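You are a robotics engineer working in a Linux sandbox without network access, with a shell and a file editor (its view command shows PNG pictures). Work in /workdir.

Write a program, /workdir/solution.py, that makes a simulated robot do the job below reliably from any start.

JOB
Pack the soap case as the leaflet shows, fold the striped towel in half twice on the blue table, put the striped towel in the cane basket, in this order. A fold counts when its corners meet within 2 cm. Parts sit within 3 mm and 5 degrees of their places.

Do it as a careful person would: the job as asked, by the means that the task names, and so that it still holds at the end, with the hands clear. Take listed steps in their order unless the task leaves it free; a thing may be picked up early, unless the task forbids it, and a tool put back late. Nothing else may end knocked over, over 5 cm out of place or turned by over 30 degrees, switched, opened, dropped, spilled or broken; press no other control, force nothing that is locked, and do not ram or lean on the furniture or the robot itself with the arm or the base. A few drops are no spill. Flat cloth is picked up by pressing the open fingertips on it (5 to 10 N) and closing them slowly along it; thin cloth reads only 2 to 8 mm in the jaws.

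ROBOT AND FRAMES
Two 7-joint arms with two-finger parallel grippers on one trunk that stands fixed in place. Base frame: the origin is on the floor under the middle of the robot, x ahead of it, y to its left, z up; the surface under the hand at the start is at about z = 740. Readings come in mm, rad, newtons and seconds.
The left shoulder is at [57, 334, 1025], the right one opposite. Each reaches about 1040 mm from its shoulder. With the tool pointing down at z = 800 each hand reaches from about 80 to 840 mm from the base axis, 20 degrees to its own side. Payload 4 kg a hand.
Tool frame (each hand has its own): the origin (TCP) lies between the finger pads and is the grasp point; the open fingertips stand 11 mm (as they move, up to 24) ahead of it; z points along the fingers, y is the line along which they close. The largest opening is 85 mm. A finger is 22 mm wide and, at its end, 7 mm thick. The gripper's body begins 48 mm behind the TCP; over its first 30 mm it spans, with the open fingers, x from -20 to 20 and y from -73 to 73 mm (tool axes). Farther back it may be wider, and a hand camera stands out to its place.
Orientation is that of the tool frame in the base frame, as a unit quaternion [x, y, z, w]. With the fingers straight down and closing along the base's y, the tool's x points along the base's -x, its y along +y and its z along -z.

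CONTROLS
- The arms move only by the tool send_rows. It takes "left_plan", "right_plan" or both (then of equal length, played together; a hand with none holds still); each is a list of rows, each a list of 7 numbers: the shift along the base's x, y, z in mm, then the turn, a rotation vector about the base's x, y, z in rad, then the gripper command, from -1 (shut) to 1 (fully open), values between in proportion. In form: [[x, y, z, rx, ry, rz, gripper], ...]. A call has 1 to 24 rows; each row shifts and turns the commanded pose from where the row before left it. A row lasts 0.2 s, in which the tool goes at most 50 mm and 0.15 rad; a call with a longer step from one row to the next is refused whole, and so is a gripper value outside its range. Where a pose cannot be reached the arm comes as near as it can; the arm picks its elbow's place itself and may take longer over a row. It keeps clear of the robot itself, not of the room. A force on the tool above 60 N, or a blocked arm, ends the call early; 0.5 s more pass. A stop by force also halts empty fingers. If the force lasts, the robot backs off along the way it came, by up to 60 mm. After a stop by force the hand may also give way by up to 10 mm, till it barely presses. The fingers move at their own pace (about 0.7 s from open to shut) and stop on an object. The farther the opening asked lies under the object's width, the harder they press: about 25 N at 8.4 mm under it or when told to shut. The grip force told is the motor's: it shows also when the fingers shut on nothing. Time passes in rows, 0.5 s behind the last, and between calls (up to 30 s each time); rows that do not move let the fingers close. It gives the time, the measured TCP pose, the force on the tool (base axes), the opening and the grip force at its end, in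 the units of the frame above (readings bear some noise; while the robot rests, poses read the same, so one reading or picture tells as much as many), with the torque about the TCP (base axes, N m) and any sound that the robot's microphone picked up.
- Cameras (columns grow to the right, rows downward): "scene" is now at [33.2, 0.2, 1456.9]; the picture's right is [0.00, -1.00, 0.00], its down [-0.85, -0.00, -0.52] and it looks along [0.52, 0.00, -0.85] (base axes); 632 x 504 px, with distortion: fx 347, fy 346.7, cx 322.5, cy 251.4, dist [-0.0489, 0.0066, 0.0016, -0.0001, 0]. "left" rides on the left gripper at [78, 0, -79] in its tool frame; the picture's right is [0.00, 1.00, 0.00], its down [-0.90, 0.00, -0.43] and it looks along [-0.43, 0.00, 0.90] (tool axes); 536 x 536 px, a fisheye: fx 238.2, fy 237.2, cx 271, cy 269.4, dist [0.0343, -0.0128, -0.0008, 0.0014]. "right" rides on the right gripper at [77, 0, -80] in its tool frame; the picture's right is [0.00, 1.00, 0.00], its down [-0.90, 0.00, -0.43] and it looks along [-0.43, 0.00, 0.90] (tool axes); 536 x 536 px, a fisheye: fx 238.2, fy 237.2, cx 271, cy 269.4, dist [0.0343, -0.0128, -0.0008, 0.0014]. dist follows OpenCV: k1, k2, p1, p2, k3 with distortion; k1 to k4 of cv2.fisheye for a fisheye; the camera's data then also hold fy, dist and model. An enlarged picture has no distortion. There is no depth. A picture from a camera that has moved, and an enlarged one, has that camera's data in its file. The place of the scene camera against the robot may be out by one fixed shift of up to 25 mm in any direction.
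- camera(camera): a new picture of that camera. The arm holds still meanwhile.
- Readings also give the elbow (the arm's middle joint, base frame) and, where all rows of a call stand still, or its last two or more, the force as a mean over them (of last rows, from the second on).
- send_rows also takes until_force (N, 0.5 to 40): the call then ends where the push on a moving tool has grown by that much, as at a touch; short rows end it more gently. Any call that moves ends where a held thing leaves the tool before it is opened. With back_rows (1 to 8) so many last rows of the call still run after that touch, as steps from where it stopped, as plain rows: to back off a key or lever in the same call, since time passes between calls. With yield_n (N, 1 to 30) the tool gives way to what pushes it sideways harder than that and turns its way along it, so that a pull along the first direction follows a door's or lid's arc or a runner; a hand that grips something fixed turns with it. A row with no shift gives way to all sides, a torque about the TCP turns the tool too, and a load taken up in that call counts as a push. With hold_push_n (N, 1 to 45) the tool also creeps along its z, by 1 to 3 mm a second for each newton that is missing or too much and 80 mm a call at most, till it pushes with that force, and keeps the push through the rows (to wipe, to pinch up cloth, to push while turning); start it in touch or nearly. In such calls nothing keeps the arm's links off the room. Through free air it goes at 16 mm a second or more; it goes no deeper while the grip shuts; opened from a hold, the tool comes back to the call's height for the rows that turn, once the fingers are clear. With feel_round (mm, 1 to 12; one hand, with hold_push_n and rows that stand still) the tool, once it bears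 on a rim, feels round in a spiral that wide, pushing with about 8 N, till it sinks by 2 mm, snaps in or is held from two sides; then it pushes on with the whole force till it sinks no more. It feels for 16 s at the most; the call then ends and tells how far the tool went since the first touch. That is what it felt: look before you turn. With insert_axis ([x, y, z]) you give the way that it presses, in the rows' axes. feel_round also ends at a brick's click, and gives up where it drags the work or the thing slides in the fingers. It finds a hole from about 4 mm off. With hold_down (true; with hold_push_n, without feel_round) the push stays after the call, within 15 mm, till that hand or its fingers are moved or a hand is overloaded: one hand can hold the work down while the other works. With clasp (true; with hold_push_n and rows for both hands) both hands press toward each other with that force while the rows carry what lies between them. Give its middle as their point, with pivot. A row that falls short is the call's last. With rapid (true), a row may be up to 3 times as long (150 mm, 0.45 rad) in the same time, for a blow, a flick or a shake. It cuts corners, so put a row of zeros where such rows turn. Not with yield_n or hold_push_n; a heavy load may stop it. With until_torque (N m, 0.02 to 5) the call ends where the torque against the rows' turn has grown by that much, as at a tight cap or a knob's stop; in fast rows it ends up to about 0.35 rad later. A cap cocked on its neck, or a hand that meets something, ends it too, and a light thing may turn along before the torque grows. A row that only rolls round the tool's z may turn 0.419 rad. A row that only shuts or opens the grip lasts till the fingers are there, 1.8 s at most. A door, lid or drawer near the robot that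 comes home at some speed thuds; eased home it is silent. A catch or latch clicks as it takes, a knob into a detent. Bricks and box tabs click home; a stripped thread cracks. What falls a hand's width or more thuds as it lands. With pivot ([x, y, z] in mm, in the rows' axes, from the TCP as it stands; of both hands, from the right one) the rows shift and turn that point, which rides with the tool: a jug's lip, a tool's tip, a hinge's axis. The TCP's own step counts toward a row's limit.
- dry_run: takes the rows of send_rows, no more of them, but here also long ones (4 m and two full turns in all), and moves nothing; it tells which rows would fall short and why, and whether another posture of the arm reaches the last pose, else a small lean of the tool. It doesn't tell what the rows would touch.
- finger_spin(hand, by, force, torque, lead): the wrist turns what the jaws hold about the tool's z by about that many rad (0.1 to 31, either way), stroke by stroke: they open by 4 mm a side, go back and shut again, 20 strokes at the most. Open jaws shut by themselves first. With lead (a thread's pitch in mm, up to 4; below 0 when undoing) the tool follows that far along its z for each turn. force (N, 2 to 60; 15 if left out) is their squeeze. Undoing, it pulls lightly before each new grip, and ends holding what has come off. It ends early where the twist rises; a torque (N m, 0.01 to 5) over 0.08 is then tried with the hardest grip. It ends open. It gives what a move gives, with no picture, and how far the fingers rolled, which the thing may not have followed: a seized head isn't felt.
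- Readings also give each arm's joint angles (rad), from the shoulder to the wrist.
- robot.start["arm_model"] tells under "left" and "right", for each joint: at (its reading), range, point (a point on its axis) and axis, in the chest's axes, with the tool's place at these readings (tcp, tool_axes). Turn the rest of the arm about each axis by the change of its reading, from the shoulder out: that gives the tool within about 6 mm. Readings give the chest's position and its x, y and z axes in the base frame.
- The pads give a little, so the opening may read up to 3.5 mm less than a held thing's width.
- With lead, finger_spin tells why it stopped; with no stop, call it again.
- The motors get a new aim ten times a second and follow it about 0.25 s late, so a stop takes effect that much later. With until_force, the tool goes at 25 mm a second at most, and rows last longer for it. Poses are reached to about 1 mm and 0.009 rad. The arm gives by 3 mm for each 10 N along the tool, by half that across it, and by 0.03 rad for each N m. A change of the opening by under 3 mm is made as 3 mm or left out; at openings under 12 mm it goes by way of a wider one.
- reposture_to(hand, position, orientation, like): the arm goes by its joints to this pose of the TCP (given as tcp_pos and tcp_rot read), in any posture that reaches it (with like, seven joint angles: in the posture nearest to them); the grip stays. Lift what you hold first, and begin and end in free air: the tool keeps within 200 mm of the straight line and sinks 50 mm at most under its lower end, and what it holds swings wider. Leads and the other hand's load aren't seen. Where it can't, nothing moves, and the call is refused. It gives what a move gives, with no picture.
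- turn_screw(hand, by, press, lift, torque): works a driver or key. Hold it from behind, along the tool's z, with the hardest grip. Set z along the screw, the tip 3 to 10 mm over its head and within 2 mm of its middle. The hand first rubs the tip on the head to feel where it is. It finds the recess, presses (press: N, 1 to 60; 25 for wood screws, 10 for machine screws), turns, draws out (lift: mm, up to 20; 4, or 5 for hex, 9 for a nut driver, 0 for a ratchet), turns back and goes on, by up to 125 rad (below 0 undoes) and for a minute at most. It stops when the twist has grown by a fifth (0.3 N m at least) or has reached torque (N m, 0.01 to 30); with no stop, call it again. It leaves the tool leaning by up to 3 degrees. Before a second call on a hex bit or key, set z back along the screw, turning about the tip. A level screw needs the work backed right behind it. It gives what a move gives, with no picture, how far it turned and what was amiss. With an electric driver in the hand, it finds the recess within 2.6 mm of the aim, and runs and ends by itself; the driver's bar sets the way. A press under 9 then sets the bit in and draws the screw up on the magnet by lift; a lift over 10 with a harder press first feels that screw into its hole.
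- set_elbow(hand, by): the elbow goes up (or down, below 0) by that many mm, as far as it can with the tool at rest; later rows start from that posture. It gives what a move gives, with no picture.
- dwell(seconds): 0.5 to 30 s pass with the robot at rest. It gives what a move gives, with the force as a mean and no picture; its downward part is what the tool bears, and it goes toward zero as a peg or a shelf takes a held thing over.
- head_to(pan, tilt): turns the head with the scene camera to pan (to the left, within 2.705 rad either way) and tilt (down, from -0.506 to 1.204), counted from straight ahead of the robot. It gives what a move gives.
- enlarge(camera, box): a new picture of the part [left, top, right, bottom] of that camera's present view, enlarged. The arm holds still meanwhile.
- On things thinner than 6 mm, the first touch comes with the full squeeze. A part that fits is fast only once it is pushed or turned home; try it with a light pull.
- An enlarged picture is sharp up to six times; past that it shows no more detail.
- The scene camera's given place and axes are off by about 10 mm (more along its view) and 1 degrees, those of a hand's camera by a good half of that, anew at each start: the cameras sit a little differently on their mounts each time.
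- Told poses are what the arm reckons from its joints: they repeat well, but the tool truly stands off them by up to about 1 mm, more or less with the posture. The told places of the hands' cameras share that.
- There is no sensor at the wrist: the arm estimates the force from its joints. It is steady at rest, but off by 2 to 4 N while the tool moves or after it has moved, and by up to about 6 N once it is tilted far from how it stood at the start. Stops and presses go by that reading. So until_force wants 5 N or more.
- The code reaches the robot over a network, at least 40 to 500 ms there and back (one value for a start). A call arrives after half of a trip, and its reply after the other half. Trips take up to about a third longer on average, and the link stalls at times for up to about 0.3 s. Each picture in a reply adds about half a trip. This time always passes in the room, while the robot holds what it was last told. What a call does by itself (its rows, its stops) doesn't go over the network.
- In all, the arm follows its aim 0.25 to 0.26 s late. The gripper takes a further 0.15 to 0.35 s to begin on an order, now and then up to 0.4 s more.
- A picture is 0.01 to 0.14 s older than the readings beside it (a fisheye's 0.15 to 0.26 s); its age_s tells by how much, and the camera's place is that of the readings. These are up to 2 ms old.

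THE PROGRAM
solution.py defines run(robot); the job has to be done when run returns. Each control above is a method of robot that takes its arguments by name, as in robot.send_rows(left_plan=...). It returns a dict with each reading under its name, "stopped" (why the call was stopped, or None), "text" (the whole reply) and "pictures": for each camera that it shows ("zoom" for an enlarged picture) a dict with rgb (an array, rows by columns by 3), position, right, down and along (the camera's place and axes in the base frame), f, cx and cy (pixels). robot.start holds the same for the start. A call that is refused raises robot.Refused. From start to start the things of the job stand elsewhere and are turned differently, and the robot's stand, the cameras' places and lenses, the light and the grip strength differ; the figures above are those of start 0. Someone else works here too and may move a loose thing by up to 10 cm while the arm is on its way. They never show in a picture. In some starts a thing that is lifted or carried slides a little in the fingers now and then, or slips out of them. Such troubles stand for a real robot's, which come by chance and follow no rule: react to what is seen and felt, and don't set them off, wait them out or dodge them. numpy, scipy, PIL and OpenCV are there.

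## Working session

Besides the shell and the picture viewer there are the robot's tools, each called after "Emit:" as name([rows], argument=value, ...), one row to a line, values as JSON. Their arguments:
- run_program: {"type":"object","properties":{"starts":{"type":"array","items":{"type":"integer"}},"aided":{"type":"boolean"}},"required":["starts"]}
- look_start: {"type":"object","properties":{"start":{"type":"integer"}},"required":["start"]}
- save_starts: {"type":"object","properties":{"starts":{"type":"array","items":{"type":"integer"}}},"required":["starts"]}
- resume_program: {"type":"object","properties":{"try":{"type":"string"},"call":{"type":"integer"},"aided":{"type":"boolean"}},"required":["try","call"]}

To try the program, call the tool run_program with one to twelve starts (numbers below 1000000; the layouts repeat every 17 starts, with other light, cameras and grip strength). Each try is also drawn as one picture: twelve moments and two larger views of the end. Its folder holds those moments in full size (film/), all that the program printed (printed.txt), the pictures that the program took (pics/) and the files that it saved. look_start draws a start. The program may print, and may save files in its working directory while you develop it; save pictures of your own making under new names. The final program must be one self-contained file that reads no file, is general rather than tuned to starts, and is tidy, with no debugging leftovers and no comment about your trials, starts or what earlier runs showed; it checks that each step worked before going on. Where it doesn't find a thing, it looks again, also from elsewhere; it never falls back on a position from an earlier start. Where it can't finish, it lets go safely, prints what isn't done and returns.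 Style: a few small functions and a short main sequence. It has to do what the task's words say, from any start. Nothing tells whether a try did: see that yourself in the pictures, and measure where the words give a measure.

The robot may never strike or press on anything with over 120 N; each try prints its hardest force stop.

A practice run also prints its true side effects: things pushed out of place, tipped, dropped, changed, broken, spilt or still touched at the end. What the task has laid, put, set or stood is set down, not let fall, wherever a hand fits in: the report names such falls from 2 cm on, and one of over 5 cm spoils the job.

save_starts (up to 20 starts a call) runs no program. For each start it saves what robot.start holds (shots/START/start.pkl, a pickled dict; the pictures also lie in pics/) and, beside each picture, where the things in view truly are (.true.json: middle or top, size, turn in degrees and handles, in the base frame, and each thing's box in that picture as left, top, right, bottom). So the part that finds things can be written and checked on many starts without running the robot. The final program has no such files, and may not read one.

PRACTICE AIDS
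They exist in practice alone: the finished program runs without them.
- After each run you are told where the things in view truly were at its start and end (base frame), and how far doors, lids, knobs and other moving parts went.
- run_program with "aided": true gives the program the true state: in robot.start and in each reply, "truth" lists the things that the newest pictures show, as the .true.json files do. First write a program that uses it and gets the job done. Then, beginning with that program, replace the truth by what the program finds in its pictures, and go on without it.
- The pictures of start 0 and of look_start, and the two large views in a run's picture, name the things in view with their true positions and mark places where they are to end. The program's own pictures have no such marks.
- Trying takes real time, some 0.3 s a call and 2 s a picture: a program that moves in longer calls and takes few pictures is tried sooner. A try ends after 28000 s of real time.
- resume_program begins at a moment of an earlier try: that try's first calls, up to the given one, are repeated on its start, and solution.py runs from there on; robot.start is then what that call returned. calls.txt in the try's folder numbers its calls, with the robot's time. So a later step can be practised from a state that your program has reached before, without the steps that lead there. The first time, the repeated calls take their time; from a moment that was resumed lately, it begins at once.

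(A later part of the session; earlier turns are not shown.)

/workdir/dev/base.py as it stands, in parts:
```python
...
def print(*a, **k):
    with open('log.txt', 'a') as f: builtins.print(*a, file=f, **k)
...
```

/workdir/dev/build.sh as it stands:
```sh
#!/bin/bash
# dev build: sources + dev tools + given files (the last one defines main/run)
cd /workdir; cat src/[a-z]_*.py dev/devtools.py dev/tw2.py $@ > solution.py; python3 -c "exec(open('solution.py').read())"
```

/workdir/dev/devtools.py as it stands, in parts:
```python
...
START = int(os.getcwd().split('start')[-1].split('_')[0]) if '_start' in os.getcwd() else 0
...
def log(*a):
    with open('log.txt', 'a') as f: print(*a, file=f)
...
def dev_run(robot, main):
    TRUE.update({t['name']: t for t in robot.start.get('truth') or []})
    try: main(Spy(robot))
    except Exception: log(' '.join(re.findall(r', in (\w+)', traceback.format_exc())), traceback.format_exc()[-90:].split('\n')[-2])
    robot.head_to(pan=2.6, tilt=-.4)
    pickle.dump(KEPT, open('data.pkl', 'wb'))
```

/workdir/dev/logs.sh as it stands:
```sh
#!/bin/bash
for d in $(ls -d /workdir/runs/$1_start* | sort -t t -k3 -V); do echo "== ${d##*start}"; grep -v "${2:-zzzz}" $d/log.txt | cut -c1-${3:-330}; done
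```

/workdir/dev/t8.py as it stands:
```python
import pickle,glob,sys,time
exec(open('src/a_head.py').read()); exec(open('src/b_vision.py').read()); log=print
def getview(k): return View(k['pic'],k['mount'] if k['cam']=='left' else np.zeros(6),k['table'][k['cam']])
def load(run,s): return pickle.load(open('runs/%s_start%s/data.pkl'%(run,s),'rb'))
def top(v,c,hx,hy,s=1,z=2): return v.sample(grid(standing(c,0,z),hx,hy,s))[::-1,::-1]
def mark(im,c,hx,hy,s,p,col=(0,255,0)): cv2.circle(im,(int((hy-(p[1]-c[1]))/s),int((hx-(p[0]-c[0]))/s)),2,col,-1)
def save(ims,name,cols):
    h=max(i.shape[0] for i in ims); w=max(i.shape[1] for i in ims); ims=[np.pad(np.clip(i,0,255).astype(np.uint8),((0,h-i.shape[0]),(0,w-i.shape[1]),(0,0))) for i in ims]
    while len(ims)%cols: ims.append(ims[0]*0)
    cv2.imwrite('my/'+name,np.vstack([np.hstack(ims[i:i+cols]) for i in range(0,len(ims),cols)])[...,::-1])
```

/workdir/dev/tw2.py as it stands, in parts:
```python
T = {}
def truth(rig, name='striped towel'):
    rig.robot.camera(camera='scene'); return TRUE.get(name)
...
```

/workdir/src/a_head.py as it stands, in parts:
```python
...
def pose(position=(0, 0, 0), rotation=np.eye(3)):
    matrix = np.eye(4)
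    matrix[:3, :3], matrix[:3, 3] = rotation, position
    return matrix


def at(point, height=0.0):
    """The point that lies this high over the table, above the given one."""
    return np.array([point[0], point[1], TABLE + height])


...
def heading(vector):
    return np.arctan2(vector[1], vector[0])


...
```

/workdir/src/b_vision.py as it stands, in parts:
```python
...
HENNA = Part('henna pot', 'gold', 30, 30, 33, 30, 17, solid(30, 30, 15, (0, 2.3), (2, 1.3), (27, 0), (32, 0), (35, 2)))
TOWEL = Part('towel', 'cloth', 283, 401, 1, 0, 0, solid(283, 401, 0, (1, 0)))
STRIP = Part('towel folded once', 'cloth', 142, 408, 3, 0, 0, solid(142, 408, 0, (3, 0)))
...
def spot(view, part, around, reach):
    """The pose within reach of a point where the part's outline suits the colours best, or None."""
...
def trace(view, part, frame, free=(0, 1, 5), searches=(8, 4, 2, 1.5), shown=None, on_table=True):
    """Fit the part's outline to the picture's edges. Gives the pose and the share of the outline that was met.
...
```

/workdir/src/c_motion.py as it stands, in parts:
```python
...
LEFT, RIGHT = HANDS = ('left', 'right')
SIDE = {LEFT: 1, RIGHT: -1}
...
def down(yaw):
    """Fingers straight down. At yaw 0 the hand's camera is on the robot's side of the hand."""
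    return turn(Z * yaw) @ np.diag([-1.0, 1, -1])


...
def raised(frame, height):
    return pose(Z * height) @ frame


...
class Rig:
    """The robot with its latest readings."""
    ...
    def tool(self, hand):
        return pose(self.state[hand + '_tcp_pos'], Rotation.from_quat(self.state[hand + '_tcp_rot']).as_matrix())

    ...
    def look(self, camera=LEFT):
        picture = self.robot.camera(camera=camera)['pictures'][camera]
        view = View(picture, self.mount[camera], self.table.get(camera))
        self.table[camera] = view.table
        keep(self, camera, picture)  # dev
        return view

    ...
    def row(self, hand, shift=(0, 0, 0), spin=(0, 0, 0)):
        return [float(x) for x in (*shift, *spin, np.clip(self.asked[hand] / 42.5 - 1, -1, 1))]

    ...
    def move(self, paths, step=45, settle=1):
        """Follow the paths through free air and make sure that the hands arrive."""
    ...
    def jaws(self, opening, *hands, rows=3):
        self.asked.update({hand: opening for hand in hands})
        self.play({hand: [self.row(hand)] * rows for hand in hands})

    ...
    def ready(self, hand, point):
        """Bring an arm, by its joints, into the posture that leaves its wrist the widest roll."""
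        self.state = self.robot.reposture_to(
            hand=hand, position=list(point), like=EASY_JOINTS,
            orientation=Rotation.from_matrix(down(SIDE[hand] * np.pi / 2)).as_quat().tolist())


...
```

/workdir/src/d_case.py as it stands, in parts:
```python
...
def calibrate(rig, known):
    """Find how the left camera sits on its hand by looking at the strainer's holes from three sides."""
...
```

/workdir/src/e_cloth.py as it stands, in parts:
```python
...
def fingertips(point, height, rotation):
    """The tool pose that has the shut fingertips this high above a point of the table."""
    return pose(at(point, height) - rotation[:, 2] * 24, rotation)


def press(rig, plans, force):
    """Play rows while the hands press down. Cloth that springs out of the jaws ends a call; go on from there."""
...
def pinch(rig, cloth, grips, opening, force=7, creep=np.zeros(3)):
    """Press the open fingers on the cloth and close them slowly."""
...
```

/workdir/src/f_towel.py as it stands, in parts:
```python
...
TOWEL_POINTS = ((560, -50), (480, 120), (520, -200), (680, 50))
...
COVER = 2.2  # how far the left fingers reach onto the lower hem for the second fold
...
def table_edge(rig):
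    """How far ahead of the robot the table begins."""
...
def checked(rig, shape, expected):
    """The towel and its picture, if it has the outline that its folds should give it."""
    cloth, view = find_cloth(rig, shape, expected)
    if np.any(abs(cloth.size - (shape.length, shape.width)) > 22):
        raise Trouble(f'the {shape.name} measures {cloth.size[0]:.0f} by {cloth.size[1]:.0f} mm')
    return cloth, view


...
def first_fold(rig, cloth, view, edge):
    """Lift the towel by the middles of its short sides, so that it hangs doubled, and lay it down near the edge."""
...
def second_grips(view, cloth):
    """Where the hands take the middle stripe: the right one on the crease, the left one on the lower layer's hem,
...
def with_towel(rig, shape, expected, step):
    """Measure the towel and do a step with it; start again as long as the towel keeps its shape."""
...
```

View /workdir/my/a1.png

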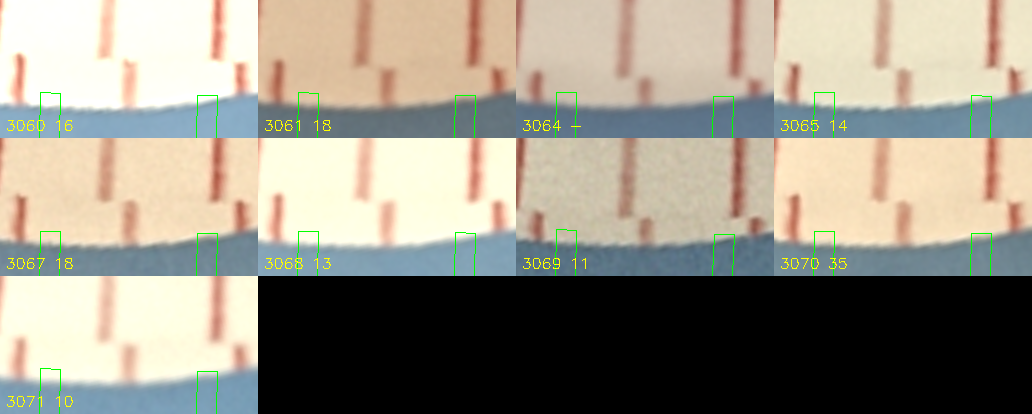

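```bash
cd /workdir; for r in 047 048 049; do for d in runs/${r}_start*; do echo "${d##*start} $(head -1 $d/log.txt | cut -c1-30) | $(grep hang2 $d/log.txt | tail -1 | sed 's/.*hang2//; s/top.*//') | $(grep second_fold $d/log.txt | head -1| sed 's/.*second_fold//; s/,[0-9]*)/)/g' | cut -c1-60)"; done; done
```

```text
2652 mount [ 1.000e-02  1.520e+00   |  NL(8,11,21) NR(-10,-5,25) FR(-2,-4,20) FL(5,-2,21)  |  NL(0,6) NR(0,-5) FR(0,1) FL(1,-3) top 23 S 12
2655 mount [-1.980e-01 -1.776e+00 - |  NL(15,-18,0) NR(-18,20,0) FR(-2,12,0) FL(5,-14,0)  | 
2659 mount [ 6.104  0.277  4.974  0 |  NL(9,8,20) NR(-8,-6,25) FR(-6,-2,19) FL(4,0,21)  |  NL(0,4) NR(-2,-4) FR(0,3) FL(2,-2) top 22 S 10
2664 mount [ 6.092e+00  1.570e+00   |  | 
2653 0 {'tx': 7, 'hx': 1, 'side': 1 |  NL(7,8,21) NR(-6,-4,25) FR(-3,-4,19) FL(3,0,21)  |  NL(0,4) NR(0,-3) FR(0,2) FL(0,-4) top 27 S 9
2671 1 {'tx': 9, 'hx': 1, 'side': 1 |  NL(7,-2,19) NR(-9,-2,25) FR(-4,4,21) FL(5,0,20)  |  NL(4,-16) NR(0,14) FR(-6,12) FL(2,-10) top 33 S 30
2690 2 {'tx': 7, 'hx': -0.5, 'side' |  NL(7,8,21) NR(-7,-6,25) FR(-4,-2,22) FL(4,-2,21)  |  NL(0,4) NR(-1,-2) FR(0,2) FL(0,-3) top 24 S 8
2708 3 {'tx': 9, 'hx': -0.5, 'side' |  | 
2726 4 {'tx': 7, 'hx': 1, 'side': 1 |  NL(4,10,22) NR(-4,-5,26) FR(-2,-3,21) FL(2,-2,21)  |  NL(0,4) NR(0,-2) FR(0,3) FL(0,-6) top 28 S 10
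2745 5 {'tx': 9, 'hx': 1, 'side': 1 |  NL(9,-3,17) NR(-16,17,47) FR(1,-7,19) FL(6,-7,21)  |  NL(-10,-21) NR(15,19) FR(-5,4) FL(0,-2) top 33 S 47
2763 6 {'tx': 7, 'hx': -0.5, 'side' |  NL(10,15,20) NR(-8,-7,24) FR(-2,-7,18) FL(0,-2,20)  |  NL(0,9) NR(-1,-4) FR(-1,0) FL(1,-5) top 22 S 14
2781 7 {'tx': 9, 'hx': -0.5, 'side' |  NL(11,10,20) NR(-10,-4,26) FR(-9,-4,19) FL(7,-2,21)  |  NL(0,3) NR(2,-1) FR(-1,1) FL(0,-3) top 25 S 7
2799 8 {'tx': 7, 'hx': 1, 'side': 2 |  NL(7,-2,16) NR(-8,7,35) FR(-2,-3,18) FL(4,-3,20)  |  NL(-4,-10) NR(8,10) FR(-4,3) FL(0,-2) top 25 S 23
2818 9 {'tx': 9, 'hx': 1, 'side': 2 |  NL(6,12,22) NR(-5,-5,26) FR(-2,-6,19) FL(1,-1,22)  |  NL(0,4) NR(0,-2) FR(-2,0) FL(2,-4) top 22 S 8
2836 10 {'tx': 7, 'hx': -0.5, 'side |  NL(7,-14,4) NR(-4,20,42) FR(-4,-6,16) FL(2,0,19)  |  NL(-13,-24) NR(17,24) FR(-4,0) FL(1,0) top 26 S 57
2854 11 {'tx': 9, 'hx': -0.5, 'side |  NL(10,10,21) NR(-9,-8,26) FR(-7,-3,20) FL(6,2,22)  |  NL(0,-1) NR(0,-1) FR(-2,4) FL(2,-2) top 27 S 7
2858 0 0 2.2 0 -1 -1 |  NL(6,12,22) NR(-8,-6,26) FR(0,-6,19) FL(2,-1,21)  |  NL(1,6) NR(1,-3) FR(-2,0) FL(1,-3) top 26 S 10
2878 1 0.25 3.5 0 -1 -1 |  NL(7,10,21) NR(-9,-2,26) FR(-2,-4,20) FL(4,-4,21)  |  NL(1,7) NR(0,-4) FR(0,1) FL(0,-5) top 23 S 12
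2898 2 0.45 2.2 0.5 -1 -1 |  NL(6,12,21) NR(-4,-5,25) FR(-2,-4,19) FL(0,-2,21)  |  NL(2,8) NR(0,-4) FR(0,0) FL(0,-4) top 22 S 13
2918 3 0 3.5 0.5 -1 -0.5 |  NL(7,0,15) NR(-7,13,42) FR(-3,-5,21) FL(4,-9,21)  |  NL(-6,-2) NR(10,10) FR(0,2) FL(-4,-10) top 30 S 25
2938 4 0.25 2.2 0 -1 -0.5 |  NL(11,13,22) NR(-6,-7,26) FR(-4,-2,22) FL(-2,-5,23)  |  NL(-2,5) NR(0,-4) FR(2,5) FL(0,-7) top 25 S 12
2941 5 0.45 3.5 0 -1 -0.5 |  NL(14,14,22) NR(-6,-5,27) FR(-6,0,24) FL(-2,-10,32)  |  NL(-4,5) NR(0,-3) FR(0,8) FL(4,-9) top 30 S 21
2961 6 0 2.2 0.5 -4 -1 |  NL(6,12,20) NR(-5,-5,25) FR(-1,-4,20) FL(1,-2,21)  |  NL(1,10) NR(0,-4) FR(-1,0) FL(0,-4) top 24 S 15
2982 7 0.25 3.5 0.5 -4 -1 |  NL(7,14,19) NR(-9,-6,24) FR(0,-6,19) FL(3,-2,21)  |  NL(0,10) NR(0,-6) FR(-1,-2) FL(1,-2) top 21 S 16
3004 8 0.45 2.2 0 -4 -1 |  NL(8,12,22) NR(-8,-6,26) FR(-4,-3,22) FL(4,-2,21)  |  NL(0,0) NR(0,-2) FR(1,6) FL(0,-4) top 25 S 11
3025 9 0 3.5 0 -4 -0.5 |  NL(9,10,23) NR(-9,-4,27) FR(-6,-2,22) FL(5,-4,22)  |  NL(-2,-1) NR(2,1) FR(2,7) FL(-1,-8) top 27 S 15
3032 10 0.25 2.2 0.5 -4 -0.5 |  NL(9,6,19) NR(-11,-3,25) FR(-3,-3,19) FL(6,0,21)  |  NL(0,0) NR(0,0) FR(-2,2) FL(2,-2) top 24 S 5
3047 11 0.45 3.5 0.5 -4 -0.5 |  NL(8,13,21) NR(-7,-7,25) FR(-5,-5,20) FL(4,-1,22)  |  NL(0,9) NR(0,-6) FR(0,-1) FL(1,-1) top 24 S 16
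```

```bash
cd /workdir; cat > dev/m5.py <<'E'
def work_jaws(rig, hands, openings, force, creep):
    plans = {hand: [] for hand in hands}; lag = T.get('lag', 0) if len(hands) == 2 else 0; openings = list(openings)
    for hand in hands:
        n = abs(lag); late = (hand == LEFT) == (lag > 0)
        for opening in ([rig.asked[hand]] * n + openings if late else openings + openings[-1:] * n):
            shift = creep * (max(rig.asked[hand], 4) - max(opening, 4)) / 2
            rig.asked[hand] = opening
            plans[hand].append(rig.row(hand, shift))
    press(rig, plans, force)
def offs(rig, along, across):
    c = np.array(truth(rig)['own_corners'], float); nl, nr, fr, fl = c
    return 'L(%d,%d) R(%d,%d) len %d' % ((nl-fl)@along, (nl-fl)@across, (nr-fr)@along, (nr-fr)@across, (nl+fl-nr-fr)@along/2)
def smooth(rig, along):
    c = np.array(truth(rig)['own_corners'], float); nl, nr, fr, fl = c; across = np.cross(along, Z)
    ends = {LEFT: (nl+fl)/2, RIGHT: (nr+fr)/2}; short = 402-(ends[LEFT]-ends[RIGHT])@along
    G = {h: fingertips(ends[h]+across*70-along*SIDE[h]*25, 0, down(heading(across)+SIDE[h]*np.pi/2)) for h in HANDS}
    rig.asked.update({h: 60 for h in HANDS})
    rig.move({h: [pose(at(ends[h]+along*SIDE[h]*60, 150), rig.tool(h)[:3, :3]), raised(G[h], 100), raised(G[h], 10)] for h in HANDS})
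    press(rig, {h: [rig.row(h)]*8 for h in HANDS}, 6)
    n = int(short/2/5)+2
    press(rig, {h: [rig.row(h, along*SIDE[h]*(short/2+3)/n)]*n+[rig.row(h)]*2 for h in HANDS}, 6)
    rig.move({h: [raised(rig.tool(h), 100)] for h in HANDS})
def main(robot):
    global COVER
    rig = Rig(robot); V = START//17 % 12
    rig.ready(RIGHT, (420, -380, 1040)); rig.ready(LEFT, (520, 340, 1040))
    calibrate(rig, {}); edge = table_edge(rig)
    place = with_towel(rig, TOWEL, TOWEL_POINTS[0], lambda cloth, view: first_fold(rig, cloth, view, edge))
    for trial in range(3):
        jog = [30, 0, -30][(V+trial) % 3]; T['lag'] = [0, 5][V//3 % 2]; COVER = [3, 4.5][V//6]
        cloth, view = checked(rig, STRIP, place)
        across, along = cloth.frame[:3, 0], cloth.frame[:3, 1]; before = offs(rig, along, across)
        points, grips = second_grips(view, cloth)
        beside = {hand: at(points[hand] + Y * 130 * SIDE[hand], 140) for hand in HANDS}
        rig.move({hand: [pose(beside[hand], down(2.4 * SIDE[hand])), pose(beside[hand], grips[hand][:3, :3])] for hand in HANDS}, settle=0)
        pinch(rig, cloth, grips, 48); rig.look(LEFT)
        G = {h: rig.tool(h) for h in HANDS}
        rig.move({h: [pose(Z*35+along*jog*.8)@G[h]] for h in HANDS}, step=15, settle=2); rig.look(LEFT)
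        rig.move({h: [pose(Z*65+along*jog*1.3)@G[h], pose(Z*100+along*jog*1.3)@G[h]] for h in HANDS}, step=20, settle=3); rig.look(LEFT)
        log('jog', jog, 'lag', T['lag'], 'cov', COVER, before, '->', offs(rig, along, across), rig.opening(LEFT)); T['lag'] = 0
        if trial == 2: break
        rig.move({h: [pose(Z*100)@G[h], pose(Z*30)@G[h]] for h in HANDS}, step=15)
        rig.jaws(38, *HANDS, rows=4); rig.move({h: [raised(G[h], 130)] for h in HANDS})
        smooth(rig, along); place = cloth.frame[:3, 3]
def run(robot): dev_run(robot, main)
E
dev/build.sh dev/m5.py; python3 -c "print([3264+V*17+l for V,l in enumerate([0,1,2,3,4,5,7,8,9,10,12,13])])"; grep -n "henna" runs/050_start3066/log.txt | head -5; ls runs/050_start3066/pics | wc -l
cat > dev/t14.py <<'E'
exec(open('dev/t8.py').read())
K=load('050',3066); ims=[]
for i,k in enumerate(K):
    if 'locate/carry_in' in k['tag'] and i>24 and len(ims)<4:
        v=getview(k); f=spot(v,HENNA,at((439,457)),30); 
        r=trace(v,HENNA,f) if f is not None else None
        print(i,k['tag'],round(spot.score,2),r and (r[0][:2,3].round(),r[1]),k['truth'].get('henna pot',{}).get('centre'))
        ims.append(v.rgb)
save([cv2.resize(i,None,fx=.6,fy=.6) for i in ims[:2]]+[top(v,(439,457),40,40,.25,33)],'a1.png',3)
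E
python3 dev/t14.py
```

```text
[3264, 3282, 3300, 3318, 3336, 3354, 3373, 3391, 3409, 3427, 3446, 3464]
86:TROUBLE the henna pot could not be measured
91:   => henna pot None False true [-223.4 -107.2] foot 740 yaw 66 tilt 0
92:TROUBLE the henna pot could not be measured
97:   => henna pot None False true [-224.2 -105.6] foot 740 yaw 66 tilt 0
98:TROUBLE the henna pot could not be measured
216
25 survey/locate/carry_in 1.0 (array([441., 457.]), np.float64(0.55625)) [439.0, 457.0, 757.0]
26 locate/carry_in/pack 0.75 None [439.0, 457.0, 757.0]
27 survey/locate/carry_in 1.04 (array([441., 457.]), np.float64(0.49375)) [439.0, 457.0, 757.0]
28 locate/carry_in/pack 0.75 None [439.0, 457.0, 757.0]
```

Emit:
run_program(starts=[3264,3282,3300,3318,3336,3354,3373,3391,3409,3427,3446,3464], aided=true)

```text
start 3264: the program ran to its end; ended at 188 s after 74 calls; force stops 0; side effects: hamam towel is still touched; picture: runs/051_start3264/film.png
truly, at the start (base frame, mm): copper soap case middle [551.0, 253.0, 756.0], turned -86.0 degrees; soap strainer middle [434.0, 226.0, 761.0], turned -87.0 degrees; laurel soap middle [609.0, 495.0, 757.0], turned 88.0 degrees; rose soap middle [688.0, 474.0, 757.0], turned 161.0 degrees; pumice stone middle [716.0, 380.0, 757.0], turned -65.0 degrees; henna pot middle [366.0, 207.0, 757.0], turned 81.0 degrees; copper case lid middle [733.0, 247.0, 769.0], turned -90.0 degrees; striped towel middle [547.0, -65.0, 741.0], its own corners [[410.0, 145.0, 748.0], [401.0, -255.0, 741.0], [678.0, -271.0, 741.0], [686.0, 130.0, 741.0]], 100% lying open; blue table top [700.0, -20.0, 740.0], turned -90.0 degrees; hamam basket top [604.0, -418.0, 745.0], turned -89.0 degrees
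truly, at the end (base frame, mm): copper soap case middle [551.0, 253.0, 756.0], turned -86.0 degrees; soap strainer middle [434.0, 226.0, 761.0], turned -87.0 degrees; henna pot middle [366.0, 207.0, 757.0], turned 81.0 degrees; striped towel middle [504.0, -47.0, 744.0], its own corners [[477.0, 155.0, 741.0], [407.0, -209.0, 742.0], [412.0, -221.0, 741.0], [474.0, 139.0, 741.0]], 49% lying open; blue table top [700.0, -20.0, 740.0], turned -90.0 degrees; cane basket middle [604.0, -418.0, 760.0], turned -89.0 degrees

start 3282: the program ran to its end; ended at 227 s after 100 calls; force stops 0; side effects: none; picture: runs/051_start3282/film.png
truly, at the start (base frame, mm): copper soap case middle [564.0, 272.0, 756.0], turned -94.0 degrees; soap strainer middle [435.0, 306.0, 761.0], turned -103.0 degrees; laurel soap middle [773.0, 286.0, 757.0], turned 14.0 degrees; rose soap middle [566.0, 430.0, 757.0], turned -101.0 degrees; pumice stone middle [734.0, 439.0, 757.0], turned 49.0 degrees; henna pot middle [675.0, 502.0, 757.0], turned -1.0 degrees; copper case lid middle [678.0, 273.0, 769.0], turned -85.0 degrees; striped towel middle [596.0, -67.0, 741.0], its own corners [[427.0, 121.0, 741.0], [480.0, -277.0, 741.0], [756.0, -250.0, 741.0], [703.0, 147.0, 741.0]], 100% lying open; blue table top [700.0, -20.0, 740.0], turned -90.0 degrees; hamam basket top [542.0, -418.0, 745.0], turned -85.0 degrees; cane basket middle [542.0, -418.0, 760.0], turned -85.0 degrees
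truly, at the end (base frame, mm): copper soap case middle [564.0, 272.0, 756.0], turned -94.0 degrees; soap strainer middle [462.0, 250.0, 761.0], turned -103.0 degrees; copper case lid middle [678.0, 273.0, 769.0], turned -85.0 degrees; striped towel middle [481.0, -95.0, 744.0], its own corners [[442.0, 94.0, 741.0], [382.0, -257.0, 742.0], [383.0, -268.0, 741.0], [440.0, 72.0, 741.0]], 49% lying open; blue table top [700.0, -20.0, 740.0], turned -90.0 degrees; hamam basket top [542.0, -418.0, 745.0], turned -85.0 degrees; cane basket middle [542.0, -418.0, 760.0], turned -85.0 degrees

start 3300: the program ran to its end; ended at 132 s after 61 calls; force stops 0; side effects: none; picture: runs/051_start3300/film.png
truly, at the start (base frame, mm): copper soap case middle [592.0, 217.0, 756.0], turned -88.0 degrees; soap strainer middle [460.0, 210.0, 761.0], turned -83.0 degrees; laurel soap middle [662.0, 383.0, 757.0], turned -109.0 degrees; rose soap middle [531.0, 425.0, 757.0], turned -54.0 degrees; pumice stone middle [444.0, 364.0, 757.0], turned 18.0 degrees; henna pot middle [701.0, 440.0, 757.0], turned 90.0 degrees; copper case lid middle [752.0, 269.0, 769.0], turned -87.0 degrees; striped towel middle [599.0, -119.0, 741.0], its own corners [[448.0, 84.0, 741.0], [464.0, -317.0, 741.0], [742.0, -316.0, 741.0], [725.0, 85.0, 741.0]], 100% lying open; blue table top [750.0, -70.0, 740.0], turned -90.0 degrees; hamam basket top [655.0, -466.0, 745.0], turned -81.0 degrees
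truly, at the end (base frame, mm): copper soap case middle [592.0, 217.0, 756.0], turned -88.0 degrees; soap strainer middle [460.0, 210.0, 761.0], turned -83.0 degrees; rose soap middle [531.0, 425.0, 757.0], turned -54.0 degrees; pumice stone middle [444.0, 364.0, 757.0], turned 18.0 degrees; copper case lid middle [752.0, 269.0, 769.0], turned -87.0 degrees; striped towel middle [541.0, -143.0, 745.0], its own corners [[510.0, 49.0, 741.0], [430.0, -283.0, 741.0], [433.0, -290.0, 741.0], [507.0, 33.0, 741.0]], 48% lying open; blue table top [750.0, -70.0, 740.0], turned -90.0 degrees; hamam basket top [655.0, -466.0, 745.0], turned -81.0 degrees; cane basket middle [655.0, -466.0, 760.0], turned -81.0 degrees

start 3318: the program ran to its end; ended at 309 s after 118 calls; force stops 0; side effects: hamam towel is still touched; picture: runs/051_start3318/film.png
truly, at the start (base frame, mm): copper soap case middle [598.0, 331.0, 756.0], turned -93.0 degrees; soap strainer middle [463.0, 303.0, 761.0], turned 115.0 degrees; laurel soap middle [531.0, 466.0, 757.0], turned -72.0 degrees; rose soap middle [514.0, 555.0, 757.0], turned -40.0 degrees; pumice stone middle [610.0, 552.0, 757.0], turned 90.0 degrees; henna pot middle [444.0, 484.0, 757.0], turned 111.0 degrees; copper case lid middle [746.0, 337.0, 769.0], turned -100.0 degrees; striped towel middle [653.0, -6.0, 741.0], its own corners [[502.0, 197.0, 741.0], [518.0, -204.0, 741.0], [796.0, -203.0, 741.0], [779.0, 197.0, 741.0]], 100% lying open; blue table top [750.0, 30.0, 740.0], turned -90.0 degrees; hamam basket top [573.0, -345.0, 745.0], turned -84.0 degrees
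truly, at the end (base frame, mm): copper soap case middle [598.0, 331.0, 756.0], turned -93.0 degrees; soap strainer middle [482.0, 327.0, 761.0], turned 114.0 degrees; laurel soap middle [531.0, 466.0, 757.0], turned -72.0 degrees; rose soap middle [514.0, 555.0, 757.0], turned -40.0 degrees; pumice stone middle [610.0, 552.0, 757.0], turned 90.0 degrees; henna pot middle [444.0, 484.0, 757.0], turned 111.0 degrees; copper case lid middle [746.0, 337.0, 769.0], turned -100.0 degrees; striped towel middle [527.0, -23.0, 783.0], its own corners [[481.0, 112.0, 741.0], [437.0, -106.0, 742.0], [436.0, -113.0, 741.0], [479.0, 95.0, 741.0]], 32% lying open; blue table top [750.0, 30.0, 740.0], turned -90.0 degrees; hamam basket top [573.0, -345.0, 745.0], turned -84.0 degrees; cane basket middle [573.0, -345.0, 760.0], turned -84.0 degrees

start 3336: the program ran to its end; ended at 130 s after 62 calls; force stops 0; side effects: none; picture: runs/051_start3336/film.png
truly, at the start (base frame, mm): copper soap case middle [604.0, 452.0, 756.0], turned -171.0 degrees; soap strainer middle [535.0, 155.0, 761.0], turned 7.0 degrees; laurel soap middle [531.0, 298.0, 757.0], turned -133.0 degrees; rose soap middle [756.0, 441.0, 757.0], turned 122.0 degrees; pumice stone middle [808.0, 344.0, 757.0], turned -121.0 degrees; henna pot middle [732.0, 341.0, 757.0], turned 23.0 degrees; copper case lid middle [719.0, 194.0, 769.0], turned 88.0 degrees; striped towel middle [620.0, -111.0, 741.0], its own corners [[466.0, 90.0, 741.0], [488.0, -311.0, 741.0], [765.0, -306.0, 741.0], [743.0, 95.0, 741.0]], 100% lying open; blue table top [750.0, -70.0, 740.0], turned -90.0 degrees; hamam basket top [683.0, -460.0, 745.0], turned -87.0 degrees
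truly, at the end (base frame, mm): copper soap case middle [604.0, 452.0, 756.0], turned -171.0 degrees; soap strainer middle [535.0, 155.0, 761.0], turned 7.0 degrees; laurel soap middle [531.0, 298.0, 757.0], turned -133.0 degrees; copper case lid middle [719.0, 194.0, 769.0], turned 88.0 degrees; striped towel middle [543.0, -99.0, 742.0], its own corners [[526.0, 120.0, 741.0], [435.0, -271.0, 742.0], [437.0, -281.0, 741.0], [524.0, 103.0, 741.0]], 54% lying open; blue table top [750.0, -70.0, 740.0], turned -90.0 degrees; hamam basket top [683.0, -460.0, 745.0], turned -87.0 degrees; cane basket middle [683.0, -460.0, 760.0], turned -87.0 degrees

start 3354: the program ran to its end; ended at 168 s after 85 calls; force stops 0; side effects: none; picture: runs/051_start3354/film.png
truly, at the start (base frame, mm): copper soap case middle [550.0, 194.0, 756.0], turned 87.0 degrees; soap strainer middle [416.0, 240.0, 761.0], turned -97.0 degrees; laurel soap middle [443.0, 425.0, 757.0], turned -107.0 degrees; rose soap middle [628.0, 340.0, 757.0], turned -164.0 degrees; pumice stone middle [716.0, 350.0, 757.0], turned -43.0 degrees; henna pot middle [512.0, 373.0, 757.0], turned 172.0 degrees; copper case lid middle [685.0, 169.0, 769.0], turned -70.0 degrees; striped towel middle [536.0, -146.0, 741.0], its own corners [[374.0, 48.0, 741.0], [412.0, -351.0, 741.0], [689.0, -335.0, 741.0], [649.0, 63.0, 741.0]], 100% lying open; blue table top [700.0, -120.0, 740.0], turned -90.0 degrees; hamam basket top [624.0, -521.0, 745.0], turned -67.0 degrees; cane basket middle [624.0, -521.0, 760.0], turned -67.0 degrees
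truly, at the end (base frame, mm): copper soap case middle [550.0, 194.0, 756.0], turned 87.0 degrees; soap strainer middle [416.0, 240.0, 761.0], turned -97.0 degrees; copper case lid middle [685.0, 169.0, 769.0], turned -70.0 degrees; striped towel middle [478.0, -193.0, 746.0], its own corners [[442.0, -45.0, 741.0], [373.0, -322.0, 742.0], [374.0, -335.0, 741.0], [443.0, -61.0, 741.0]], 40% lying open; blue table top [700.0, -120.0, 740.0], turned -90.0 degrees; hamam basket top [624.0, -521.0, 745.0], turned -67.0 degrees; cane basket middle [624.0, -521.0, 760.0], turned -67.0 degrees

start 3373: the program ran to its end; ended at 192 s after 92 calls; force stops 0; side effects: none; picture: runs/051_start3373/film.png
truly, at the start (base frame, mm): copper soap case middle [597.0, 359.0, 756.0], turned -86.0 degrees; soap strainer middle [480.0, 360.0, 761.0], turned -109.0 degrees; laurel soap middle [562.0, 544.0, 757.0], turned 179.0 degrees; rose soap middle [734.0, 557.0, 757.0], turned 60.0 degrees; pumice stone middle [446.0, 528.0, 757.0], turned 8.0 degrees; henna pot middle [625.0, 553.0, 757.0], turned -151.0 degrees; copper case lid middle [732.0, 356.0, 769.0], turned -109.0 degrees; striped towel middle [600.0, 1.0, 741.0], its own corners [[441.0, 198.0, 741.0], [473.0, -202.0, 741.0], [750.0, -191.0, 741.0], [718.0, 209.0, 741.0]], 100% lying open; blue table top [750.0, 30.0, 740.0], turned -90.0 degrees; hamam basket top [680.0, -337.0, 745.0], turned -94.0 degrees
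truly, at the end (base frame, mm): copper soap case middle [597.0, 359.0, 756.0], turned -86.0 degrees; soap strainer middle [480.0, 360.0, 761.0], turned -109.0 degrees; laurel soap middle [562.0, 544.0, 757.0], turned 179.0 degrees; pumice stone middle [446.0, 528.0, 757.0], turned 8.0 degrees; copper case lid middle [732.0, 356.0, 769.0], turned -109.0 degrees; striped towel middle [542.0, 6.0, 745.0], its own corners [[529.0, 214.0, 741.0], [442.0, -133.0, 742.0], [443.0, -144.0, 741.0], [526.0, 194.0, 741.0]], 47% lying open; blue table top [750.0, 30.0, 740.0], turned -90.0 degrees; hamam basket top [680.0, -337.0, 745.0], turned -94.0 degrees; cane basket middle [680.0, -337.0, 760.0], turned -94.0 degrees

start 3391: the program ran to its end; ended at 230 s after 103 calls; force stops 0; side effects: hamam towel is still touched; picture: runs/051_start3391/film.png
truly, at the start (base frame, mm): copper soap case middle [539.0, 154.0, 756.0], turned -87.0 degrees; soap strainer middle [435.0, 165.0, 761.0], turned -97.0 degrees; laurel soap middle [749.0, 412.0, 757.0], turned -21.0 degrees; rose soap middle [605.0, 386.0, 757.0], turned 101.0 degrees; pumice stone middle [540.0, 321.0, 757.0], turned -22.0 degrees; henna pot middle [666.0, 334.0, 757.0], turned 7.0 degrees; copper case lid middle [674.0, 178.0, 769.0], turned -83.0 degrees; striped towel middle [560.0, -150.0, 741.0], its own corners [[393.0, 40.0, 741.0], [441.0, -358.0, 741.0], [718.0, -335.0, 741.0], [669.0, 62.0, 741.0]], 100% lying open; blue table top [700.0, -120.0, 740.0], turned -90.0 degrees; hamam basket top [580.0, -533.0, 745.0], turned -73.0 degrees; cane basket middle [580.0, -533.0, 760.0], turned -73.0 degrees
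truly, at the end (base frame, mm): copper soap case middle [539.0, 154.0, 756.0], turned -87.0 degrees; soap strainer middle [435.0, 165.0, 761.0], turned -97.0 degrees; rose soap middle [605.0, 386.0, 757.0], turned 101.0 degrees; pumice stone middle [540.0, 321.0, 757.0], turned -22.0 degrees; copper case lid middle [674.0, 178.0, 769.0], turned -83.0 degrees; striped towel middle [496.0, -133.0, 778.0], its own corners [[467.0, 7.0, 741.0], [403.0, -215.0, 742.0], [402.0, -227.0, 741.0], [463.0, -9.0, 741.0]], 33% lying open; blue table top [700.0, -120.0, 740.0], turned -90.0 degrees; cane basket middle [580.0, -533.0, 760.0], turned -73.0 degrees

start 3409: the program ran to its end; ended at 130 s after 65 calls; force stops 0; side effects: none; picture: runs/051_start3409/film.png
truly, at the start (base frame, mm): copper soap case middle [604.0, 204.0, 756.0], turned -99.0 degrees; soap strainer middle [485.0, 214.0, 761.0], turned -100.0 degrees; laurel soap middle [537.0, 351.0, 757.0], turned -83.0 degrees; rose soap middle [580.0, 443.0, 757.0], turned 174.0 degrees; pumice stone middle [673.0, 423.0, 757.0], turned 94.0 degrees; henna pot middle [473.0, 421.0, 757.0], turned -168.0 degrees; copper case lid middle [751.0, 197.0, 769.0], turned -70.0 degrees; striped towel middle [649.0, -118.0, 741.0], its own corners [[498.0, 85.0, 741.0], [514.0, -316.0, 741.0], [791.0, -315.0, 741.0], [775.0, 85.0, 741.0]], 100% lying open; blue table top [750.0, -70.0, 740.0], turned -90.0 degrees; hamam basket top [635.0, -458.0, 745.0], turned -76.0 degrees
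truly, at the end (base frame, mm): copper soap case middle [604.0, 204.0, 756.0], turned -99.0 degrees; soap strainer middle [485.0, 214.0, 761.0], turned -100.0 degrees; laurel soap middle [537.0, 351.0, 757.0], turned -83.0 degrees; henna pot middle [473.0, 421.0, 757.0], turned -168.0 degrees; copper case lid middle [751.0, 197.0, 769.0], turned -70.0 degrees; striped towel middle [539.0, -141.0, 744.0], its own corners [[509.0, 58.0, 741.0], [432.0, -295.0, 742.0], [432.0, -302.0, 741.0], [510.0, 42.0, 741.0]], 50% lying open; blue table top [750.0, -70.0, 740.0], turned -90.0 degrees; hamam basket top [635.0, -458.0, 745.0], turned -76.0 degrees; cane basket middle [635.0, -458.0, 760.0], turned -76.0 degrees

start 3427: the program ran to its end; ended at 172 s after 90 calls; force stops 0; side effects: none; picture: runs/051_start3427/film.png
truly, at the start (base frame, mm): copper soap case middle [564.0, 225.0, 756.0], turned -99.0 degrees; soap strainer middle [462.0, 183.0, 761.0], turned -91.0 degrees; laurel soap middle [552.0, 416.0, 757.0], turned 91.0 degrees; rose soap middle [751.0, 452.0, 757.0], turned -118.0 degrees; pumice stone middle [632.0, 416.0, 757.0], turned -155.0 degrees; henna pot middle [432.0, 358.0, 757.0], turned 63.0 degrees; copper case lid middle [709.0, 248.0, 769.0], turned -86.0 degrees; striped towel middle [599.0, -112.0, 741.0], its own corners [[462.0, 100.0, 741.0], [453.0, -301.0, 741.0], [729.0, -318.0, 741.0], [739.0, 83.0, 741.0]], 100% lying open; blue table top [700.0, -70.0, 740.0], turned -90.0 degrees; hamam basket top [562.0, -477.0, 745.0], turned -104.0 degrees; leaflet middle [913.0, 255.0, 873.0], turned -95.0 degrees
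truly, at the end (base frame, mm): copper soap case middle [564.0, 225.0, 756.0], turned -99.0 degrees; soap strainer middle [462.0, 183.0, 761.0], turned -91.0 degrees; henna pot middle [432.0, 358.0, 757.0], turned 63.0 degrees; copper case lid middle [709.0, 248.0, 769.0], turned -86.0 degrees; striped towel middle [496.0, -105.0, 745.0], its own corners [[471.0, 84.0, 741.0], [394.0, -230.0, 742.0], [394.0, -241.0, 741.0], [470.0, 69.0, 741.0]], 45% lying open; blue table top [700.0, -70.0, 740.0], turned -90.0 degrees; hamam basket top [562.0, -477.0, 745.0], turned -104.0 degrees; cane basket middle [562.0, -477.0, 760.0], turned -104.0 degrees

start 3446: the program ran to its end; ended at 191 s after 100 calls; force stops 0; side effects: hamam towel is still touched; picture: runs/051_start3446/film.png
truly, at the start (base frame, mm): copper soap case middle [562.0, 268.0, 756.0], turned -88.0 degrees; soap strainer middle [438.0, 326.0, 761.0], turned -87.0 degrees; laurel soap middle [561.0, 397.0, 757.0], turned -87.0 degrees; rose soap middle [515.0, 510.0, 757.0], turned -37.0 degrees; pumice stone middle [653.0, 438.0, 757.0], turned -3.0 degrees; henna pot middle [718.0, 460.0, 757.0], turned -87.0 degrees; copper case lid middle [671.0, 265.0, 769.0], turned -89.0 degrees; striped towel middle [604.0, -62.0, 741.0], its own corners [[438.0, 128.0, 741.0], [485.0, -270.0, 741.0], [761.0, -248.0, 741.0], [714.0, 150.0, 741.0]], 100% lying open; blue table top [700.0, -20.0, 740.0], turned -90.0 degrees; hamam basket top [653.0, -433.0, 745.0], turned -103.0 degrees; cane basket middle [653.0, -433.0, 760.0], turned -103.0 degrees
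truly, at the end (base frame, mm): copper soap case middle [562.0, 268.0, 756.0], turned -88.0 degrees; soap strainer middle [438.0, 326.0, 761.0], turned -87.0 degrees; laurel soap middle [561.0, 397.0, 757.0], turned -87.0 degrees; rose soap middle [515.0, 510.0, 757.0], turned -37.0 degrees; pumice stone middle [653.0, 438.0, 757.0], turned -3.0 degrees; copper case lid middle [671.0, 265.0, 769.0], turned -89.0 degrees; striped towel middle [495.0, -44.0, 779.0], its own corners [[471.0, 104.0, 741.0], [401.0, -133.0, 742.0], [401.0, -145.0, 741.0], [465.0, 85.0, 741.0]], 34% lying open; blue table top [700.0, -20.0, 740.0], turned -90.0 degrees; leaflet middle [875.0, 137.0, 873.0], turned -96.0 degrees; cane basket middle [653.0, -433.0, 760.0], turned -103.0 degrees

start 3464: the program ran to its end; ended at 152 s after 61 calls; force stops 0; side effects: none; picture: runs/051_start3464/film.png
truly, at the start (base frame, mm): copper soap case middle [553.0, 304.0, 756.0], turned -85.0 degrees; soap strainer middle [430.0, 349.0, 761.0], turned -88.0 degrees; laurel soap middle [607.0, 453.0, 757.0], turned 169.0 degrees; rose soap middle [679.0, 471.0, 757.0], turned -117.0 degrees; pumice stone middle [594.0, 540.0, 757.0], turned -21.0 degrees; henna pot middle [511.0, 464.0, 757.0], turned 57.0 degrees; copper case lid middle [670.0, 315.0, 769.0], turned -90.0 degrees; striped towel middle [594.0, -16.0, 741.0], its own corners [[430.0, 176.0, 741.0], [473.0, -223.0, 741.0], [749.0, -203.0, 741.0], [706.0, 195.0, 741.0]], 100% lying open; blue table top [700.0, 30.0, 740.0], turned -90.0 degrees; hamam basket top [562.0, -390.0, 745.0], turned -71.0 degrees
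truly, at the end (base frame, mm): copper soap case middle [538.0, 331.0, 756.0], turned -85.0 degrees; soap strainer middle [430.0, 349.0, 761.0], turned -88.0 degrees; laurel soap middle [607.0, 453.0, 757.0], turned 169.0 degrees; henna pot middle [511.0, 464.0, 757.0], turned 57.0 degrees; copper case lid middle [670.0, 315.0, 769.0], turned -90.0 degrees; striped towel middle [479.0, -38.0, 743.0], its own corners [[455.0, 159.0, 741.0], [373.0, -195.0, 742.0], [375.0, -206.0, 741.0], [451.0, 140.0, 741.0]], 50% lying open; blue table top [700.0, 30.0, 740.0], turned -90.0 degrees; hamam basket top [562.0, -390.0, 745.0], turned -71.0 degrees; cane basket middle [562.0, -390.0, 760.0], turned -71.0 degrees
```

```bash
cd /workdir; dev/logs.sh 051 "pinch\|seen\|mount\|stop\|^      " 120
```

```text
== 3264
   unmoved 4 2
jog 30 lag 0 cov 3 L(14,-2) R(13,-8) len 401 -> L(16,-2) R(12,-7) len 241 2.0
== 3282
jog 0 lag 0 cov 3 L(13,0) R(12,-5) len 401 -> L(15,0) R(11,-2) len 242 2.0
jog -30 lag 0 cov 3 L(16,0) R(11,-3) len 397 -> L(17,-2) R(10,-2) len 237 2.0
dev_run main checked <run_path>.Trouble: the towel folded once measures 141 by 372 mm
== 3300
jog -30 lag 0 cov 3 L(15,0) R(11,-6) len 399 -> L(15,-1) R(10,-5) len 241 2.0
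dev_run main checked <run_path>.Trouble: the towel folded once measures 140 by 369 mm
== 3318
jog 30 lag 5 cov 3 L(13,0) R(13,-4) len 401 -> L(17,0) R(12,-4) len 247 2.4
jog 0 lag 5 cov 3 L(19,0) R(12,-2) len 372 -> L(19,0) R(9,0) len 220 2.4
jog -30 lag 5 cov 3 L(18,0) R(3,3) len 377 -> L(16,-2) R(7,0) len 216 2.4
== 3336
jog 0 lag 5 cov 3 L(13,-3) R(11,-4) len 400 -> L(14,-3) R(10,-3) len 242 2.0
dev_run main second_grips <run_path>.Trouble: the towel's middle stripe does not show
== 3354
jog -30 lag 5 cov 3 L(15,-3) R(10,-3) len 399 -> L(15,-2) R(10,-3) len 244 1.9
== 3373
jog 30 lag 0 cov 4.5 L(14,-3) R(10,-4) len 400 -> L(16,-3) R(9,-4) len 241 2.1
== 3391
jog 0 lag 0 cov 4.5 L(15,-1) R(11,-4) len 400 -> L(15,-1) R(11,-3) len 244 2.1
jog -30 lag 0 cov 4.5 L(15,0) R(12,-5) len 396 -> L(15,-2) R(12,-4) len 233 2.1
jog 30 lag 0 cov 4.5 L(17,-1) R(11,-4) len 375 -> L(17,0) R(11,-1) len 231 2.1
== 3409
jog -30 lag 0 cov 4.5 L(13,-3) R(12,-5) len 400 -> L(14,-2) R(10,-3) len 242 2.4
dev_run main checked <run_path>.Trouble: the towel folded once measures 139 by 380 mm
== 3427
jog 30 lag 5 cov 4.5 L(15,0) R(11,-4) len 398 -> L(17,-2) R(10,-3) len 244 2.0
== 3446
jog 0 lag 5 cov 4.5 L(14,0) R(13,-5) len 401 -> L(16,-1) R(12,-4) len 249 2.4
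jog -30 lag 5 cov 4.5 L(17,0) R(13,-5) len 397 -> L(17,0) R(11,-3) len 247 2.4
jog 30 lag 5 cov 4.5 L(17,-1) R(12,-4) len 386 -> L(19,1) R(11,-2) len 243 2.4
== 3464
jog -30 lag 5 cov 4.5 L(13,0) R(13,-4) len 401 -> L(17,0) R(12,-3) len 245 2.5
dev_run main checked <run_path>.Trouble: the towel folded once measures 141 by 375 mm
```

View /workdir/my/a1.png

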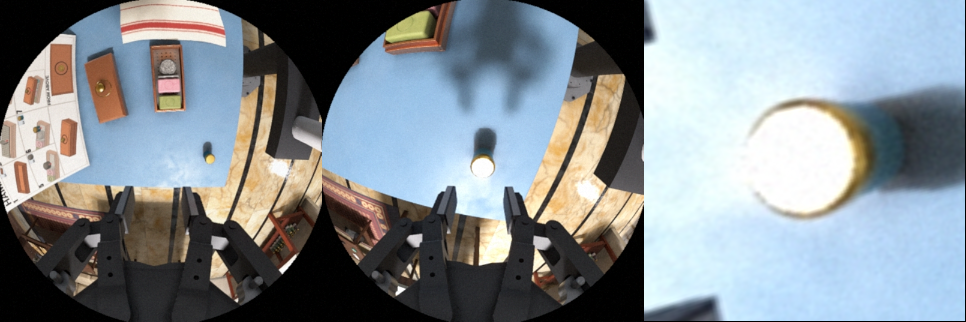

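```bash
cd /workdir; cat > dev/t15.py <<'E'
exec(open('dev/t8.py').read())
ims=[]
for s in (3264,3282,3300,3391,3446,3464):
    K=[k for k in load('051',s) if k['tag'].startswith('main/')][:3]
    for k in K: ims.append(cv2.resize(np.asarray(k['pic']['rgb'])[150:400,160:380],None,fx=.85,fy=.85))
save(ims,'a1.png',6)
E
python3 dev/t15.py; for s in 3264 3354 3373 3427; do tail -2 runs/051_start$s/log.txt | cut -c1-200; done
```

```text
   pinch (1.5, 40.4) (4.0, 7.6)
dev_run main pinch <run_path>.Trouble: the fingers did not get hold of the towel
  seen  once 0.80
dev_run main checked find_cloth <run_path>.Trouble: the towel folded once is not to be seen
jog 30 lag 0 cov 4.5 L(14,-3) R(10,-4) len 400 -> L(16,-3) R(9,-4) len 241 2.1
dev_run main checked find_cloth <run_path>.Trouble: the towel folded once is not to be seen
    stop stopped in row 9 (right hand): the held thing left the tool; the comma
dev_run main checked find_cloth <run_path>.Trouble: the towel folded once is not to be seen
```

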